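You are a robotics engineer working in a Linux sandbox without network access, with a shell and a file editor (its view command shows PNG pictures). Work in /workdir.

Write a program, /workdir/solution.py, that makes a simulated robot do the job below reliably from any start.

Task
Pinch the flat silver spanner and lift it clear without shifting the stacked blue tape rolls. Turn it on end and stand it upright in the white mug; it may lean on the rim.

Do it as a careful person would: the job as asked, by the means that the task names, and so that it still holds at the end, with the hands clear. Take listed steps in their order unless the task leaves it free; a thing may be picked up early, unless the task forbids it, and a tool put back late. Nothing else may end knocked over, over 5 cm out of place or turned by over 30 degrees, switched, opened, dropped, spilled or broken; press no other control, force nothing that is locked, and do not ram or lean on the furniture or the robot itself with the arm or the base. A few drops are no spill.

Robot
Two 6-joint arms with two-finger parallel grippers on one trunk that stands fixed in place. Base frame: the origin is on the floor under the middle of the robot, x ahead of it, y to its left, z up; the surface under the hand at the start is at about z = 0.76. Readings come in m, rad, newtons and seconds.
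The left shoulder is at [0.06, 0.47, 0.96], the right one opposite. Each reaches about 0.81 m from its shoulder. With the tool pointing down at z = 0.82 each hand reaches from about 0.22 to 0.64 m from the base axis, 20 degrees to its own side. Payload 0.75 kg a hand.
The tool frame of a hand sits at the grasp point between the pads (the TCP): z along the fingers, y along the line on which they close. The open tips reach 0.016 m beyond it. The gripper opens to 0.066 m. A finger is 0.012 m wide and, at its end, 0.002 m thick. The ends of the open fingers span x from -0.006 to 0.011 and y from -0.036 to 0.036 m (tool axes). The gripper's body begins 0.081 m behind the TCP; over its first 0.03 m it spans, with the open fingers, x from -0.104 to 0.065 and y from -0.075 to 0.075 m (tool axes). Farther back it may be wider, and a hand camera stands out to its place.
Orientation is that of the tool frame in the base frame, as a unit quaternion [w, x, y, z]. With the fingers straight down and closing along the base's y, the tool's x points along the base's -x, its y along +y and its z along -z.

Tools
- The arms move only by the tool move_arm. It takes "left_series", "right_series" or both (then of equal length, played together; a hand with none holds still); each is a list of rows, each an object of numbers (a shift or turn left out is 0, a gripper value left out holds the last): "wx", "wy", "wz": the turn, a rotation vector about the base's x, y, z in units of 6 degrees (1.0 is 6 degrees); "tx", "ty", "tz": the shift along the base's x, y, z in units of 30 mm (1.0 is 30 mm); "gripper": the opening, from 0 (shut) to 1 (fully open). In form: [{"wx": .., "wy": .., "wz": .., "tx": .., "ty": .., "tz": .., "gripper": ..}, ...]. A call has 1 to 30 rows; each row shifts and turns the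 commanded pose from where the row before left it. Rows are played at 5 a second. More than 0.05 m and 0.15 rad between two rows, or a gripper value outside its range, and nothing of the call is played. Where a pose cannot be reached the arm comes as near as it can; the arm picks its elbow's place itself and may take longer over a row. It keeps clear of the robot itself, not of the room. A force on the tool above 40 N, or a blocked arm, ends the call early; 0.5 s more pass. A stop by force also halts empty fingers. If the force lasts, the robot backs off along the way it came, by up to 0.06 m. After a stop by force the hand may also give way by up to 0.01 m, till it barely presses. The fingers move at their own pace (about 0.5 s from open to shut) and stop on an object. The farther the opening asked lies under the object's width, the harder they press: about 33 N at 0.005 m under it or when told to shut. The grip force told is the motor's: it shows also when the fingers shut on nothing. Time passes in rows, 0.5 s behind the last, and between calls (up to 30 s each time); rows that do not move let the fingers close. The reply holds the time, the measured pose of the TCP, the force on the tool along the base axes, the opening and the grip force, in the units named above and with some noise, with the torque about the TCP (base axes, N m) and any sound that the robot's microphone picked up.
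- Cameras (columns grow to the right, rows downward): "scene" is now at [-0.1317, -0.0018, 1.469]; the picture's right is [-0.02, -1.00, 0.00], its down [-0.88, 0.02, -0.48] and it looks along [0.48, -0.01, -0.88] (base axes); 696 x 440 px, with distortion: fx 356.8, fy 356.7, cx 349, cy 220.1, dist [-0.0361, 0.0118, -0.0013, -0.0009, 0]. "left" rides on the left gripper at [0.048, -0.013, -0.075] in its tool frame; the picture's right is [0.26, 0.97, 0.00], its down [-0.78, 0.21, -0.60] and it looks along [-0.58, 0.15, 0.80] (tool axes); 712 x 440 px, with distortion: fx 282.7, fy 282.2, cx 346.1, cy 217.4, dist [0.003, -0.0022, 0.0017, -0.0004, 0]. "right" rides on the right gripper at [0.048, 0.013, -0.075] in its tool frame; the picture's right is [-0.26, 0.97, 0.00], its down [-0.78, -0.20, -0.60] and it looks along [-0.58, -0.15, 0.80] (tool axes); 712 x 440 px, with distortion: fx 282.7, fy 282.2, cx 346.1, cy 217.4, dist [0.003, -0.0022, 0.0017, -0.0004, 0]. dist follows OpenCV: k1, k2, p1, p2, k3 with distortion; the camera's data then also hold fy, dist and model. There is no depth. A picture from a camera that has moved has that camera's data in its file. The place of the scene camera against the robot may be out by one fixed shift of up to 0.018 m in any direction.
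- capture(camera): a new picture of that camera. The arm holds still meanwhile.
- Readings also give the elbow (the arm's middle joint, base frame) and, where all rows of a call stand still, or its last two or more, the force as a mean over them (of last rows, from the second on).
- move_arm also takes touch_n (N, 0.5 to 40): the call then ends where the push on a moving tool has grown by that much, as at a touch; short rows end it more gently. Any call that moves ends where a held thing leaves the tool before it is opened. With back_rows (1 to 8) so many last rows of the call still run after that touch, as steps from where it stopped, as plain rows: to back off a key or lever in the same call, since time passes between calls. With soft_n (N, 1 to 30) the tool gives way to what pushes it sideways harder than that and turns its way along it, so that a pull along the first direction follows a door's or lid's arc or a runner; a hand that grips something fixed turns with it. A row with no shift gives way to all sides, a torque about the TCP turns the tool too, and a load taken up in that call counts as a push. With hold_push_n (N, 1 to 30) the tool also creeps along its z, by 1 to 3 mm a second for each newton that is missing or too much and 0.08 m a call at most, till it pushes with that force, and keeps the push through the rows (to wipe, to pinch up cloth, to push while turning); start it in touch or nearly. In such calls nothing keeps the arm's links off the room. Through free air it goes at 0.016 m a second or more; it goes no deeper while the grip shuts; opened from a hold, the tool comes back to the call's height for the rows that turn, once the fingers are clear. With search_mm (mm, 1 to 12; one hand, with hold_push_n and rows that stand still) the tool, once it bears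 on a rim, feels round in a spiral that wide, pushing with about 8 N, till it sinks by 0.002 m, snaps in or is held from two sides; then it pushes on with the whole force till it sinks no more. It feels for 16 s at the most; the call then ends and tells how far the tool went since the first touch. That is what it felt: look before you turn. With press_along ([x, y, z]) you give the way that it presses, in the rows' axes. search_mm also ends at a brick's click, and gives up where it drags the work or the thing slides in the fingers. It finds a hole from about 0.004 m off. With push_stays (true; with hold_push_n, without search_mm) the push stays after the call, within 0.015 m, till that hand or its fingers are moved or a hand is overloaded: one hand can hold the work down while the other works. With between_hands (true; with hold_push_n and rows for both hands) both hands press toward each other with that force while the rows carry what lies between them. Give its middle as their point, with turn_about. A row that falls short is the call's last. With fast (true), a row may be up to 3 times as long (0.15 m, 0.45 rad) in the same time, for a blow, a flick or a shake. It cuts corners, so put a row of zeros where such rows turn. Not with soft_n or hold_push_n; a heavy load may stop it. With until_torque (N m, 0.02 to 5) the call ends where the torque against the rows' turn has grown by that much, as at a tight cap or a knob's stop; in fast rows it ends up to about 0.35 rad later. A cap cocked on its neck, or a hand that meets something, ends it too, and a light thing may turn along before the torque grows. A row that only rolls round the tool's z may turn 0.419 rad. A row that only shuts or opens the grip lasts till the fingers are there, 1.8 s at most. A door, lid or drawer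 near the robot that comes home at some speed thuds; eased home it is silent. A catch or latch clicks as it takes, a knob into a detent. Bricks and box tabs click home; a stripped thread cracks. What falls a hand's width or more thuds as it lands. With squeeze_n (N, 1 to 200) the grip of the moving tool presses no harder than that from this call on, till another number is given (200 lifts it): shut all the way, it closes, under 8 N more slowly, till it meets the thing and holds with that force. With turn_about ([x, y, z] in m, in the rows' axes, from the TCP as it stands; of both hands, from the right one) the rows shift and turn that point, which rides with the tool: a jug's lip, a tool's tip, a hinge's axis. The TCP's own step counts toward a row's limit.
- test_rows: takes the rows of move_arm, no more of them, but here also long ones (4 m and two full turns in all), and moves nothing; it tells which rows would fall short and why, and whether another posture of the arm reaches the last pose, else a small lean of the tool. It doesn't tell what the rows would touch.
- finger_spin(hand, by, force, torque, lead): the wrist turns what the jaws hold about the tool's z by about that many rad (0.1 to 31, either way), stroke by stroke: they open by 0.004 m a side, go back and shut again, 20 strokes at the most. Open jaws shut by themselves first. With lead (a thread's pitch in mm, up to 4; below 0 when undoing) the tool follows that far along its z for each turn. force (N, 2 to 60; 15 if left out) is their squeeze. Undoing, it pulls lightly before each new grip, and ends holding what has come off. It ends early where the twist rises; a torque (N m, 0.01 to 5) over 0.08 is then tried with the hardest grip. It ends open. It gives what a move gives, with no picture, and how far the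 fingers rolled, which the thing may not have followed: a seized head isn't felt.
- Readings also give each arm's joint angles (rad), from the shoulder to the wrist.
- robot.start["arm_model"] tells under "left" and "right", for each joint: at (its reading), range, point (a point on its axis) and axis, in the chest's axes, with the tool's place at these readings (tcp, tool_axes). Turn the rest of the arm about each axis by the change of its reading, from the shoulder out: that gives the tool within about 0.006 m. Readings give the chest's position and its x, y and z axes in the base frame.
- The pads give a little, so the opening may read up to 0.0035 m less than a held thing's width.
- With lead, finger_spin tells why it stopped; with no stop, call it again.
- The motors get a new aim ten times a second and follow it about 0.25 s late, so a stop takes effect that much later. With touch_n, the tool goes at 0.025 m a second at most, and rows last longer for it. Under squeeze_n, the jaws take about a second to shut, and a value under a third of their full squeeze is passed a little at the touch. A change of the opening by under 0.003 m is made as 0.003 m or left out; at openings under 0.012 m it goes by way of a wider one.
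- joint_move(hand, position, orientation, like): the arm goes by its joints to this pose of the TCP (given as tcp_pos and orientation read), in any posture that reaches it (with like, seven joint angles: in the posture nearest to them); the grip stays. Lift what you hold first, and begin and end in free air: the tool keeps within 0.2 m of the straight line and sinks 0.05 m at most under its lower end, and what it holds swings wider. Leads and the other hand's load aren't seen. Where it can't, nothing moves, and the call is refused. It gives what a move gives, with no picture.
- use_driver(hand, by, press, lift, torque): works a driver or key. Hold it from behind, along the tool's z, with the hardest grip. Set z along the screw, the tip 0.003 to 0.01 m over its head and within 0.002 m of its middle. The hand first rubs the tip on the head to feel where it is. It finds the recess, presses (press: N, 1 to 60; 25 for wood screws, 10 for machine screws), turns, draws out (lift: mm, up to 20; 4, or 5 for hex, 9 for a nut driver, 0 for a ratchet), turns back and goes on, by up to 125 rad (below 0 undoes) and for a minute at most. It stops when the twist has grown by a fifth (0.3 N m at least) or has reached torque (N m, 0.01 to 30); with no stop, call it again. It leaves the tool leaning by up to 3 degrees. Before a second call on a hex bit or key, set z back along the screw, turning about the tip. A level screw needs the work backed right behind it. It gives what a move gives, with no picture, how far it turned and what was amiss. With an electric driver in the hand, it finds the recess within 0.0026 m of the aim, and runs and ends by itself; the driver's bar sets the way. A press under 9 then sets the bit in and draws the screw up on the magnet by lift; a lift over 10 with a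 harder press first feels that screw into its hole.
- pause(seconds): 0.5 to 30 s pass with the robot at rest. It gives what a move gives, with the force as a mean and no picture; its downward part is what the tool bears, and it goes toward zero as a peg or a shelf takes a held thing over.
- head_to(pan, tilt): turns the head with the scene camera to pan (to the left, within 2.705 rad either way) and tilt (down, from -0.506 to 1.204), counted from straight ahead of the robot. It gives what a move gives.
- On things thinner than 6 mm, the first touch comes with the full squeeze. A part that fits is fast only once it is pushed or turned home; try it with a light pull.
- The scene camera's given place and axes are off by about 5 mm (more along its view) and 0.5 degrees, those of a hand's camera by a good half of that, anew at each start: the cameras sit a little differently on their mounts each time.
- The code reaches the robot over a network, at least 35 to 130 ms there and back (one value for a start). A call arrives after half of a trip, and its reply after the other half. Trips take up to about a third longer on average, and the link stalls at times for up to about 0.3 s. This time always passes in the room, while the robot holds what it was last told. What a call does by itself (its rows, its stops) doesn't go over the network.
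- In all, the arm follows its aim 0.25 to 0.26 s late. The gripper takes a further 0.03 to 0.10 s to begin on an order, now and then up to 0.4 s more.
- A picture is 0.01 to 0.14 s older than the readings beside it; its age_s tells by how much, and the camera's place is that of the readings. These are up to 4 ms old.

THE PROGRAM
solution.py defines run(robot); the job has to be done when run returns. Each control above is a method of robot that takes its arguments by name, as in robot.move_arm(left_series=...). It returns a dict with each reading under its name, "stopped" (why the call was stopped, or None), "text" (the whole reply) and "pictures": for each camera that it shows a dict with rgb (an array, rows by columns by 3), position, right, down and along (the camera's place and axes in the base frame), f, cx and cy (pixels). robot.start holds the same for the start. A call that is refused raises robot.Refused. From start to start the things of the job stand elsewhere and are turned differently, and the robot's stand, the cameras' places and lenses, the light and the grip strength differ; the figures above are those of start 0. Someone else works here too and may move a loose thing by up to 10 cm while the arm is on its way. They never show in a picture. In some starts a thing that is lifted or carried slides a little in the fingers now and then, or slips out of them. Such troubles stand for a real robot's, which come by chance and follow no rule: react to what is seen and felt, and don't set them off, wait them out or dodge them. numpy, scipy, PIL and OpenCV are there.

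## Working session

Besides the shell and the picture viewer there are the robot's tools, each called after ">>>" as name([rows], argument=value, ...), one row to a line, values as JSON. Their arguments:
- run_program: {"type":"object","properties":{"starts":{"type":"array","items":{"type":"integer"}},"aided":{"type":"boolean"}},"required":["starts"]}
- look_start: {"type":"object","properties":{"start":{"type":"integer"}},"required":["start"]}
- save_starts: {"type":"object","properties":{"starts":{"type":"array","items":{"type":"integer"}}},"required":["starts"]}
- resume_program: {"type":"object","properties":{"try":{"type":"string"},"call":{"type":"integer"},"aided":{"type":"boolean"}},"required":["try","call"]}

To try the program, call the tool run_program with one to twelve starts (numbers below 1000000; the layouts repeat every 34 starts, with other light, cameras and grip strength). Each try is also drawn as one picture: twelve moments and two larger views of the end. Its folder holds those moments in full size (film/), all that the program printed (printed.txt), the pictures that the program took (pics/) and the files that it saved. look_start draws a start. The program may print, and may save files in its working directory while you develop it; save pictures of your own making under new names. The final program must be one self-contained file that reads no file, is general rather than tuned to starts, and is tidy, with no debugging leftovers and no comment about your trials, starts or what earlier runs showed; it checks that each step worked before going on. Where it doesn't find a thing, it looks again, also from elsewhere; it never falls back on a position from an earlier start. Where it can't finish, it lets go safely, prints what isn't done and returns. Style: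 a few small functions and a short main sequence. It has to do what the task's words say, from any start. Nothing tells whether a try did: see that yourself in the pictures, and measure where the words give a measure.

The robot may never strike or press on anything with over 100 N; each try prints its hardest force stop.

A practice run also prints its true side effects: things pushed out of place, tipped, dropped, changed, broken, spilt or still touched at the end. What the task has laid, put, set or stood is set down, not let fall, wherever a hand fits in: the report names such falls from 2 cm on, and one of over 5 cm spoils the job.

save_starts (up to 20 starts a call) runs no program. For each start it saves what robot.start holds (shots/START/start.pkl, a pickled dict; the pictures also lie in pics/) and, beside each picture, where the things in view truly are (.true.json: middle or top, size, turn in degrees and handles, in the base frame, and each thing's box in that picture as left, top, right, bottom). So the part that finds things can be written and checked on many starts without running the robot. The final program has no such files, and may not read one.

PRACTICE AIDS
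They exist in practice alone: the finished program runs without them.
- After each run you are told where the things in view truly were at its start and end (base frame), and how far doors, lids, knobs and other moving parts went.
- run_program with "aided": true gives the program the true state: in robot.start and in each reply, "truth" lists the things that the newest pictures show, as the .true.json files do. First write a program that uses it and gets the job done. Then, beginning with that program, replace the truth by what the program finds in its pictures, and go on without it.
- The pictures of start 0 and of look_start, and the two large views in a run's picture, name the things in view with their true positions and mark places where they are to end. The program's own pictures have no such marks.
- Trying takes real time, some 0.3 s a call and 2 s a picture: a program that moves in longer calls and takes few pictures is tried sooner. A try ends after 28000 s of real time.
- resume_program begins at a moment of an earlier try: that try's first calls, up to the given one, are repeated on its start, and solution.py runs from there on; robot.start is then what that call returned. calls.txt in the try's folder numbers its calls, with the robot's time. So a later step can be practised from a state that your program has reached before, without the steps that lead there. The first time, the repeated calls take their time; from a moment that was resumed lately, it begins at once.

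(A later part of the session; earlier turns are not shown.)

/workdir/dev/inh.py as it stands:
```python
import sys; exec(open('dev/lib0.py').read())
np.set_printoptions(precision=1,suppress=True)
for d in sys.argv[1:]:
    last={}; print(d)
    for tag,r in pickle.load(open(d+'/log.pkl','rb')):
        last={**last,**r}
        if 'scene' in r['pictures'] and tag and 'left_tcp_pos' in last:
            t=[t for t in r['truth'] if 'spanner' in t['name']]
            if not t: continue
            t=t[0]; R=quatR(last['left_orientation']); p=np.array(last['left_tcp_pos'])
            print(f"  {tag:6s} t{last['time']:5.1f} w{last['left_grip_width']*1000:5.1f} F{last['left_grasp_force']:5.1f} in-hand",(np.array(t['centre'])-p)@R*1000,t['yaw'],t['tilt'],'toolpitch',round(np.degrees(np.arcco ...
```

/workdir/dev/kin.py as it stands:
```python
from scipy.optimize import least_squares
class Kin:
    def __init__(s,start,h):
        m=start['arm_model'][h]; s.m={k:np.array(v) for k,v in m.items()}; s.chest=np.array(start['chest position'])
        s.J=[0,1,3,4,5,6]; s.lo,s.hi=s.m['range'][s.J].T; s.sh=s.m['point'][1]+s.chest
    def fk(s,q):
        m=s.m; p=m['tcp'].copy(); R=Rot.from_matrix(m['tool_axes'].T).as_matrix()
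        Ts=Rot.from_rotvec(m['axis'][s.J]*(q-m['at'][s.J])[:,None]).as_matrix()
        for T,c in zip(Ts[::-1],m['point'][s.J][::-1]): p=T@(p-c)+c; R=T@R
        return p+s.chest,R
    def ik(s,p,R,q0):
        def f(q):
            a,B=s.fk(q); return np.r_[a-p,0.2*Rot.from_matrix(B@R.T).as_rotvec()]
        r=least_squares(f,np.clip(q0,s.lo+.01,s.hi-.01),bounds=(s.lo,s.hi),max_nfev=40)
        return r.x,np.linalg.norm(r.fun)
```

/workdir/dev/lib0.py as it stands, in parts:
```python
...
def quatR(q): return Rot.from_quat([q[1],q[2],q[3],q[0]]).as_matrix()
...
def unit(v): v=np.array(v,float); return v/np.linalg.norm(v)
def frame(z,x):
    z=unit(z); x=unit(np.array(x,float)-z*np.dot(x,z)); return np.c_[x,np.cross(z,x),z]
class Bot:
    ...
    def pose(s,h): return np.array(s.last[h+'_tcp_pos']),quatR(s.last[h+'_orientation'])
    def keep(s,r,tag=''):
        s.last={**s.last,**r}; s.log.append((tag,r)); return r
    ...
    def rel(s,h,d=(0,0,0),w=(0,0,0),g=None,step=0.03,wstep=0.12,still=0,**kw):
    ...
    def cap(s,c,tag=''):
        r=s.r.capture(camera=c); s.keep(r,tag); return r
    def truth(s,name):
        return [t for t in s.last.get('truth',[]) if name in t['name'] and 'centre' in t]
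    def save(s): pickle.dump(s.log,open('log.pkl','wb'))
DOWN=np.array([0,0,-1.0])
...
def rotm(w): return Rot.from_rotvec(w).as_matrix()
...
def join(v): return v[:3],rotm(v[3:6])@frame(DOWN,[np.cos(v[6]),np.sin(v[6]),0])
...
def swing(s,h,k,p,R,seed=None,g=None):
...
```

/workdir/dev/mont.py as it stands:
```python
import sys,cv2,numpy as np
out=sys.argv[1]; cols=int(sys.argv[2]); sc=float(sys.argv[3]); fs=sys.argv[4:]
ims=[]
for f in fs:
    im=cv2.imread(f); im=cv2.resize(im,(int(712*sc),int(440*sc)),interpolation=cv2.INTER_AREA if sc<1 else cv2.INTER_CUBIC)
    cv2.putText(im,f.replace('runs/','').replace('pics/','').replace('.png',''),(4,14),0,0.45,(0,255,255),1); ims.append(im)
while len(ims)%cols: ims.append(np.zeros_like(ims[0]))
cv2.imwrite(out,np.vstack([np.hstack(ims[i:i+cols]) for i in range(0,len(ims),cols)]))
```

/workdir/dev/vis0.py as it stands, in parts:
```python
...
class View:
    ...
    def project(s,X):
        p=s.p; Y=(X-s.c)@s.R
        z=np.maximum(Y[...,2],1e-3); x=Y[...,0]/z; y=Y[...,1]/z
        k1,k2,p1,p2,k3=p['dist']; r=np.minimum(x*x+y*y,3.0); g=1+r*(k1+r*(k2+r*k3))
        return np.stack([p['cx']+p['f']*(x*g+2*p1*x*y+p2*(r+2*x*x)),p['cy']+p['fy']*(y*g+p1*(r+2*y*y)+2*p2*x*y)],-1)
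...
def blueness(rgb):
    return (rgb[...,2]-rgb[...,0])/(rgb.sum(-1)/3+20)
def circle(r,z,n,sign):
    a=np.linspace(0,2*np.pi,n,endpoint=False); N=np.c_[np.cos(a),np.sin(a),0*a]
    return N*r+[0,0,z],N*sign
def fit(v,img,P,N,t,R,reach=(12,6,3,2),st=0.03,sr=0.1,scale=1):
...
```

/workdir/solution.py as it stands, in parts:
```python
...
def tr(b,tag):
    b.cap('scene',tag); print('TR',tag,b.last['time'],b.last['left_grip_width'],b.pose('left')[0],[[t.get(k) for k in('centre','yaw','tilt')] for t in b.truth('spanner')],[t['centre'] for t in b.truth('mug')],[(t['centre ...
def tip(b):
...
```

View /workdir/m0.png

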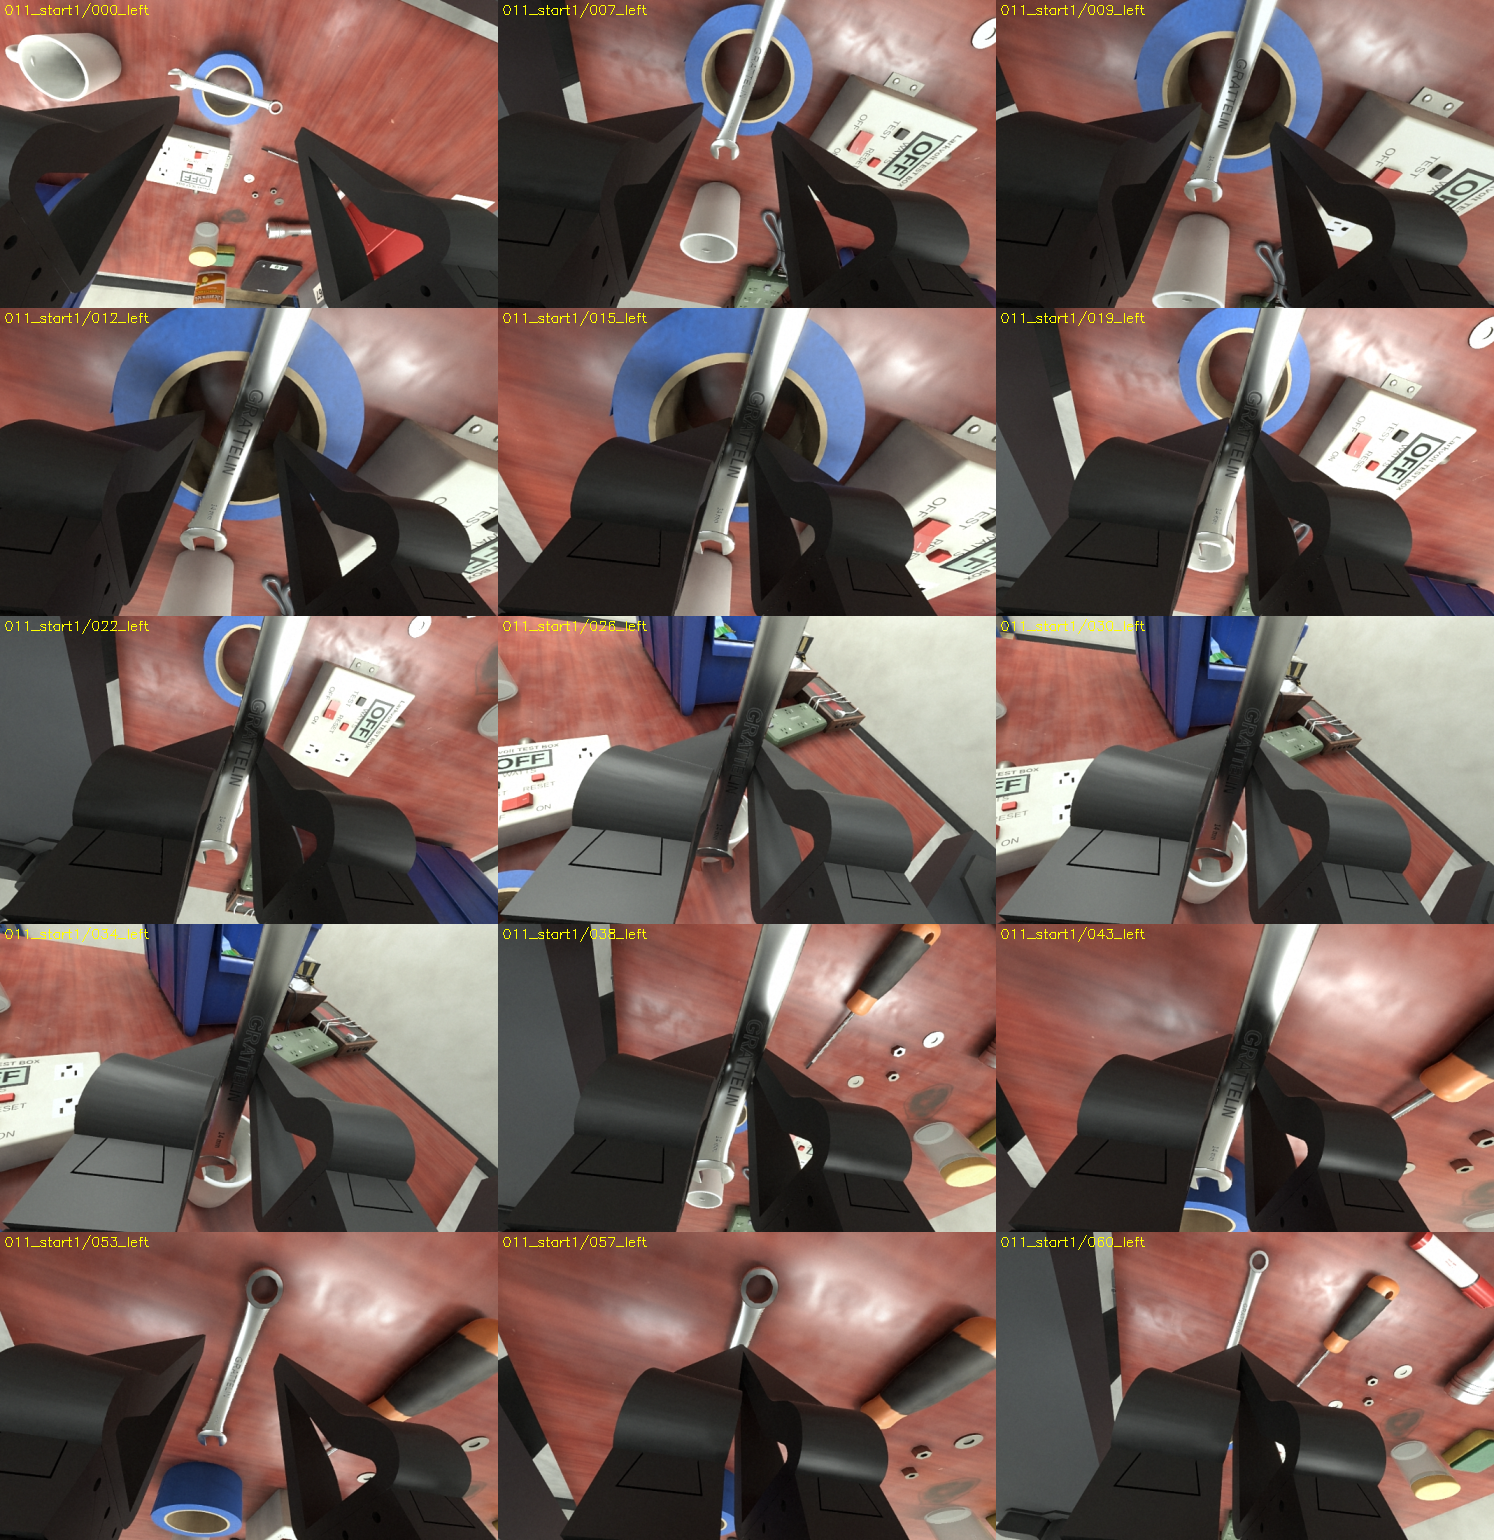

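```bash
cd /workdir; f=""; for s in 2 3 4; do a=($(ls runs/011_start$s/pics/*left.png)); f="$f ${a[4]} ${a[6]} ${a[9]}"; done; a=($(ls runs/010_start1/pics/*left.png)); echo ${#a[@]}; f="$f ${a[7]} ${a[8]} ${a[9]}"; python3 dev/mont.py m0.png 3 0.8 $f; python3 dev/inh.py runs/011_start{1,3} 2>&1 | cut -c1-110
```

```text
14
runs/011_start1
  start  t  1.2 w 66.0 F  0.2 in-hand [-49.6  -4.3 227.9] -90.0 2 toolpitch 1
  right  t  4.0 w 66.0 F  0.1 in-hand [-49.5  -3.7 228.2] -90.0 2 toolpitch 1
  above  t  7.5 w 40.0 F  0.0 in-hand [ 0.5  3.3 96.6] -90.0 2 toolpitch 1
  mid    t  8.8 w 40.0 F  0.2 in-hand [ 2.7 -6.3 32.9] -90.0 2 toolpitch 0
  low    t 10.3 w 40.0 F  0.1 in-hand [ 4.4 -1.6 -3.3] -90.0 2 toolpitch 0
  shut   t 12.1 w 10.5 F 32.2 in-hand [ 4.3  1.7 -4.5] -87.0 0 toolpitch 0
  lift   t 14.8 w 10.5 F 33.2 in-hand [ 4.2  0.5 -5.3] -87.0 1 toolpitch 0
  lift2  t 16.3 w 10.5 F 32.5 in-hand [ 4.2  0.3 -7. ] -88.0 1 toolpitch 0
  over   t 22.2 w 10.2 F 33.3 in-hand [ -0.4 -17.2  -0.5] 160.0 75 toolpitch 77
  over2  t 24.2 w 10.2 F 32.5 in-hand [  0.  -17.8  -0. ] 170.0 81 toolpitch 82
  over3  t 26.0 w 10.2 F 32.9 in-hand [ -0.7 -18.3  -0.4] 168.0 81 toolpitch 82
  back   t 31.8 w  9.6 F 33.2 in-hand [-2.2 -0.6 -9.4] -87.0 1 toolpitch 2
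  down   t 35.3 w  8.1 F 33.1 in-hand [ -1.5   1.4 -16.2] -86.0 3 toolpitch 0
  touch  t 36.9 w  8.1 F 32.7 in-hand [ -0.5   1.7 -15.4] -86.0 3 toolpitch 0
  open   t 38.5 w 40.0 F  0.2 in-hand [-0.4  5.2 24.7] -89.0 1 toolpitch 0
  touch  t 43.5 w 40.0 F  0.2 in-hand [-48.9   2.8  54.7] -89.0 1 toolpitch 1
  shut   t 45.1 w  0.0 F 25.7 in-hand [-49.7   3.7  54.4] -89.0 1 toolpitch 1
  lift   t 47.4 w  0.0 F 25.0 in-hand [-52.3  10.2 195.1] -89.0 1 toolpitch 1
runs/011_start3
  start  t  1.4 w 66.0 F  0.0 in-hand [ -9.3 -22.3 184.7] -90.0 2 toolpitch 1
  right  t  4.5 w 66.0 F  0.0 in-hand [ -9.3 -22.2 184.8] -90.0 2 toolpitch 1
  above  t  8.0 w 40.0 F  0.0 in-hand [-0.1  0.2 96.4] -90.0 2 toolpitch 1
  mid    t  9.6 w 40.0 F  0.2 in-hand [-14.9   0.2  38.4] -90.0 2 toolpitch 0
  low    t 11.3 w 40.0 F  0.0 in-hand [-12.9  -1.5   2.8] -90.0 2 toolpitch 0
  shut   t 13.2 w 11.7 F 32.9 in-hand [-13.   -2.3   2. ] -86.0 2 toolpitch 0
  lift   t 16.2 w 11.7 F 32.9 in-hand [-14.   -3.5  -1.2] -87.0 7 toolpitch 0
  lift2  t 17.9 w 11.2 F 32.5 in-hand [-14.4  -4.7  -1.1] -88.0 11 toolpitch 0
  over   t 23.6 w 11.0 F 33.0 in-hand [-18.8   7.   -8.1] -162.0 86 toolpitch 79
  over2  t 25.7 w 11.0 F 33.2 in-hand [-18.7   4.5  -7.7] -135.0 89 toolpitch 81
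  over3  t 27.6 w 11.0 F 32.8 in-hand [-20.1   2.8  -8.2] -134.0 89 toolpitch 82
  back   t 33.9 w 10.8 F 32.8 in-hand [-11.6  -1.6  -0.3] -87.0 21 toolpitch 2
  down   t 38.9 w 10.8 F 33.0 in-hand [-8.6  0.6  0.4] -86.0 20 toolpitch 0
  touch  t 40.4 w 10.8 F 32.8 in-hand [-8.7  0.7  0.2] -86.0 20 toolpitch 1
  open   t 42.1 w 39.6 F  0.1 in-hand [-7.9 -0.3 30.4] -86.0 1 toolpitch 1
  touch  t 47.4 w 39.6 F  0.1 in-hand [-57.5  -2.8  61.1] -86.0 1 toolpitch 1
  shut   t 49.1 w  0.0 F 25.6 in-hand [-58.4  -2.2  60.6] -86.0 1 toolpitch 1
  lift   t 51.6 w  0.0 F 25.5 in-hand [-59.3   2.1 203.3] -86.0 1 toolpitch 1
```

View /workdir/m0.png

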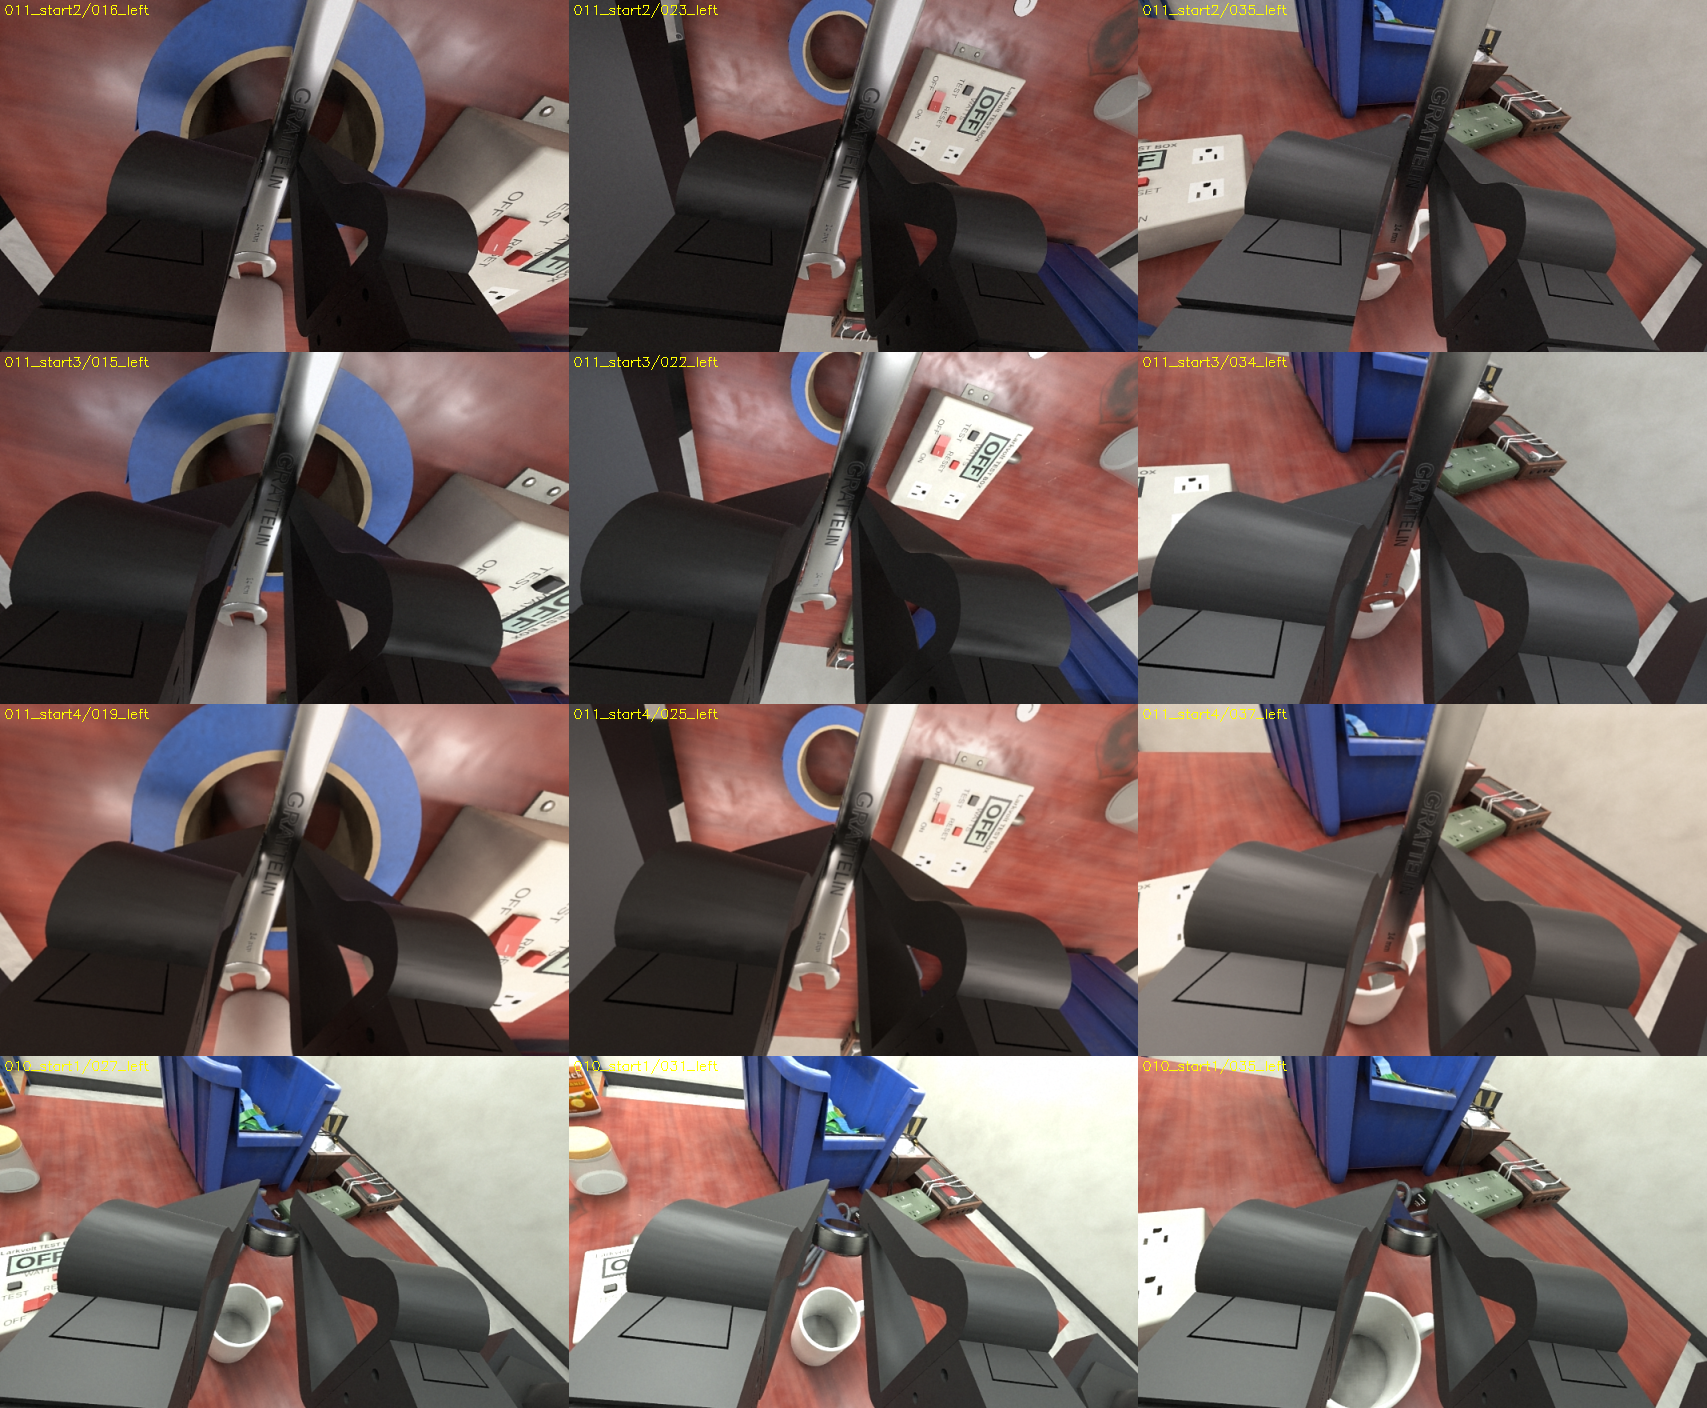

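```bash
cd /workdir; cat > dev/t3.py <<'E'
import sys; exec(open('dev/lib0.py').read()); exec(open('dev/vis0.py').read())
ims=[]
for n in (0,2,3):
    s=pickle.load(open(f'shots/{n}/start.pkl','rb')); v=View(s['pictures']['left']); p=np.array(s['left_tcp_pos']); R=quatR(s['left_orientation'])
    print(n,(v.c-p)@R,s['pictures']['left']['f'],s['pictures']['right']['f'],(View(s['pictures']['right']).c-s['right_tcp_pos'])@quatR(s['right_orientation']))
    xs=np.arange(-.06,.06,.00025); zs=np.arange(-.09,.03,.00025)
    X=p+xs[None,:,None]*R[:,0]+zs[:,None,None]*R[:,2]+.033*R[:,1]
    u=v.project(X).astype(np.float32); im=cv2.remap(v.rgb,u[...,0],u[...,1],cv2.INTER_LINEAR)
    im=(255*(im/255)**.5).astype(np.uint8).copy()
    for k in range(0,480,40): im[k,::3]=(0,255,0); im[::3,k]=(0,255,0)
    im[360,:]=(0,255,255); im[:,240]=(0,255,255)
    ims.append(im)
cv2.imwrite('m0.png',np.hstack(ims)[...,::-1])
import collections
c=collections.Counter()
for n in range(34):
    import json
    t=json.load(open(f'shots/{n}/pics/000_scene.true.json'))['things']
    a=[x['centre'] for x in t if 'spanner' in x['name']]
    c[tuple(np.round(a[0][:2],2)) if a else None]+=1
print(c)
print(s['arm_model']['left'])
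E
python3 dev/t3.py
```

```text
0 [ 0.0483 -0.0116 -0.0742] 282.7 282.7 [ 0.0488  0.0131 -0.0741]
2 [ 0.0479 -0.0126 -0.0739] 282.7 282.7 [ 0.048   0.0133 -0.0742]
3 [ 0.0478 -0.0122 -0.0743] 282.7 282.7 [ 0.0483  0.0133 -0.0742]
Counter({(np.float64(0.38), np.float64(0.12)): 16, (np.float64(0.43), np.float64(0.12)): 4, (np.float64(0.43), np.float64(0.17)): 3, (np.float64(0.38), np.float64(0.17)): 2, (np.float64(0.38), np.float64(0.07)): 2, (np.float64(0.48), np.float64(0.12)): 2, (np.float64(0.48), np.float64(0.02)): 2, (np.float64(0.38), np.float64(0.22)): 1, (np.float64(0.38), np.float64(0.02)): 1, (np.float64(0.43), np.float64(0.07)): 1})
{'at': [0.72972, 0.22253, 0.0, 1.49138, -0.00017, 1.44025, 0.72745], 'range': [[-3.05433, 3.05433], [-1.81514, 1.22173], [0.0, 0.0], [0.03491, 3.10669], [-3.05433, 3.05433], [-1.8326, 2.19911], [-3.05433, 3.05433]], 'point': [[0.06, 0.47, -0.048], [0.06, 0.47, 0.0], [0.06, 0.47, 0.0], [0.1526, 0.3871, 0.2795], [0.3002, 0.2552, 0.2509], [0.3739, 0.1892, 0.2367], [0.373, 0.1901, 0.1319]], 'axis': [[0.0, 0.0, -1.0], [0.6667, 0.7453, 0.0], [0.0, 0.0, 0.0], [0.6667, 0.7453, 0.0], [-0.7377, 0.6599, 0.1426], [0.6667, 0.7453, 0.0001], [0.0093, -0.0084, 0.9999]], 'slides': [False, False, False, False, False, False, False], 'tcp': [0.3722, 0.1909, 0.037], 'tool_axes': [[-1.0, 0.0015, 0.0085], [0.0016, 1.0, 0.0084], [-0.0085, 0.0084, -0.9999]]}
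```

View /workdir/m0.png

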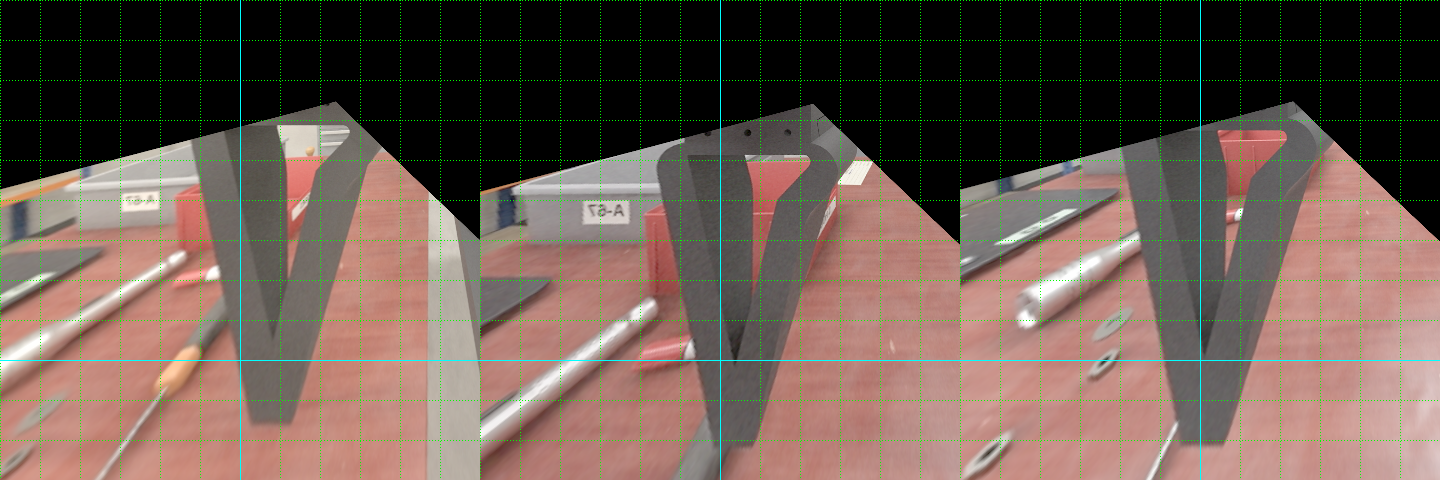

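```bash
cd /workdir; cat > dev/e5.py <<'E'
import builtins
LOG=[]
def print(*a): LOG.append(' '.join(str(x) for x in a))
def ring(b,h,guess):
    v=View(b.cap(h,'ring')['pictures'][h]); A=circle(0.056,0,90,1);B=circle(0.041,0,90,-1)
    top=v.top(np.clip(blueness(v.rgb),0,.5),guess,0.12,guess[2],0.002); a=np.arange(-32,33)*.002; r=np.hypot(*np.meshgrid(a,a))
    K=((r>.042)&(r<.055))/((r>.042)&(r<.055)).sum()-(r<.04)/(r<.04).sum()
    sc=cv2.filter2D(top,-1,K.astype(np.float32))[35:-35,35:-35]; i,j=np.unravel_index(sc.argmax(),sc.shape); guess=np.array(guess)+[(j-25)*.002,(i-25)*.002,0]
    t,R,q,e=fit(v,blueness(v.rgb),np.r_[A[0],B[0]],np.r_[A[1],B[1]],np.array(guess),np.eye(3),reach=(10,5,3,2),sr=0.02)
    R=rotm(np.cross([0,0,1],R[:,2]))
    print('ring',t,np.degrees(Rot.from_matrix(R).as_rotvec()),round(q,2),round(e,2)); return t,R
def tr(b,tag):
    b.cap('left',tag); b.cap('scene',tag); print('TR',tag,b.last['time'],b.last['left_grip_width'],b.pose('left')[0],[[t.get(k) for k in('centre','yaw','tilt')] for t in b.truth('spanner')],[t['centre'] for t in b.truth('mug')],[(t['centre'],t['yaw']) for t in b.truth('tape') if t['centre'][2]>.79])
    if tag not in ('start','above','mid','low','open','end') and b.last['left_grip_width']<.003: raise KeyError('lost')
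def tip(b):
    t=b.truth('spanner')[0]; y,e=np.radians([t['yaw'],t['tilt']]); return np.array(t['centre'])+.092*np.array([np.cos(y)*np.cos(e),np.sin(y)*np.cos(e),-np.sin(e)])
def run(robot):
    b=Bot(robot)
    try: job(b,robot)
    except Exception as e: print('EXC',repr(e)); builtins.print('EXC',repr(e)); b.cap('scene','end')
    b.save(); open('mylog.txt','w').write('\n'.join(LOG))
def job(b,robot):
    k=Kin(robot.start,'left')
    r=b.keep(robot.head_to(pan=0.0,tilt=0.85))
    tr(b,'start')
    sp=np.array(b.truth('spanner')[0]['centre'])
    ti=np.radians(15); R=frame((0,-np.sin(ti),-np.cos(ti)),(0,1,0))
    b.go('right',(0.25,-0.40,1.08),tol=.03)
    b.go('left',sp+[0,0,0.09],R,g=.5,tol=.01); tr(b,'above')
    sp=np.array(b.truth('spanner')[0]['centre'])
    t,E=ring(b,'left',sp)
    b.go('left',t+[0,0.012,0.035],R); t,E=ring(b,'left',t); tr(b,'mid')
    b.go('left',t+[0,0.012,0.005],R,step=0.01,tol=.002); tr(b,'low')
    b.rel('left',g=0,still=3); tr(b,'shut')
    b.go('left',b.pose('left')[0]+(0,0,0.08),R,step=0.02,tol=.02); tr(b,'lift')
    for i in range(2): b.keep(robot.pause(seconds=2)); tr(b,'hold')
    b.go('left',b.pose('left')[0]+(0,0,0.10),R,step=0.03,tol=.03); tr(b,'lift2')
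    mug=lambda: np.array(b.truth('mug')[0]['centre'])+[0,.018,-.04]
    m=mug()
    dd=m-k.sh; az=np.arctan2(dd[1],dd[0])+np.radians(25); f=np.array([np.cos(az),np.sin(az),0])
    p0,R0=b.pose('left'); s=np.array(b.truth('spanner')[0]['centre']); ax=unit(tip(b)-s)@R0; al=np.arctan2(-ax[0],ax[2]); print('alpha',np.degrees(al))
    lean=np.radians(12); pit=min(np.pi/2-al+lean,np.radians(45)); lean=pit-np.pi/2+al; up=f*np.sin(lean)-DOWN*np.cos(lean)
    R2=frame(f*np.cos(pit)+DOWN*np.sin(pit),-DOWN)
    p=m+[0,0,0.088+0.07]+up*.104-f*.03
    b.swing('left',k,p,R2,seed=np.array([1,.5,1.2,-1.5,.6,-1.5])); tr(b,'over')
    for h,o in ((.088+.06,0),(.088+.02,0),(.088-.02,0),(.03,-.01),(0.002,-.015)):
        b.go('left',b.pose('left')[0]+mug()+[0,0,h]+f*o-tip(b),R2,step=.015); tr(b,'in%d'%(h*1000)); print(' tip err',(tip(b)-mug()-[0,0,h]-f*o)*1000,b.last['left_wrist_force'])
    for i in range(3):
        b.rel('left',(0,0,-.004)); print(' press',b.pose('left')[0],b.last['left_wrist_force'])
    tr(b,'floor')
    b.rel('left',g=.42,still=3); tr(b,'open')
    b.go('left',b.pose('left')[0]-R2[:,2]*.09+[0,0,.02],R2,tol=.02,step=.02); b.rel('left',g=1); tr(b,'end')
E
cat dev/lib0.py dev/vis0.py dev/kin.py dev/e5.py > solution.py
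```

```text
(no output)
```

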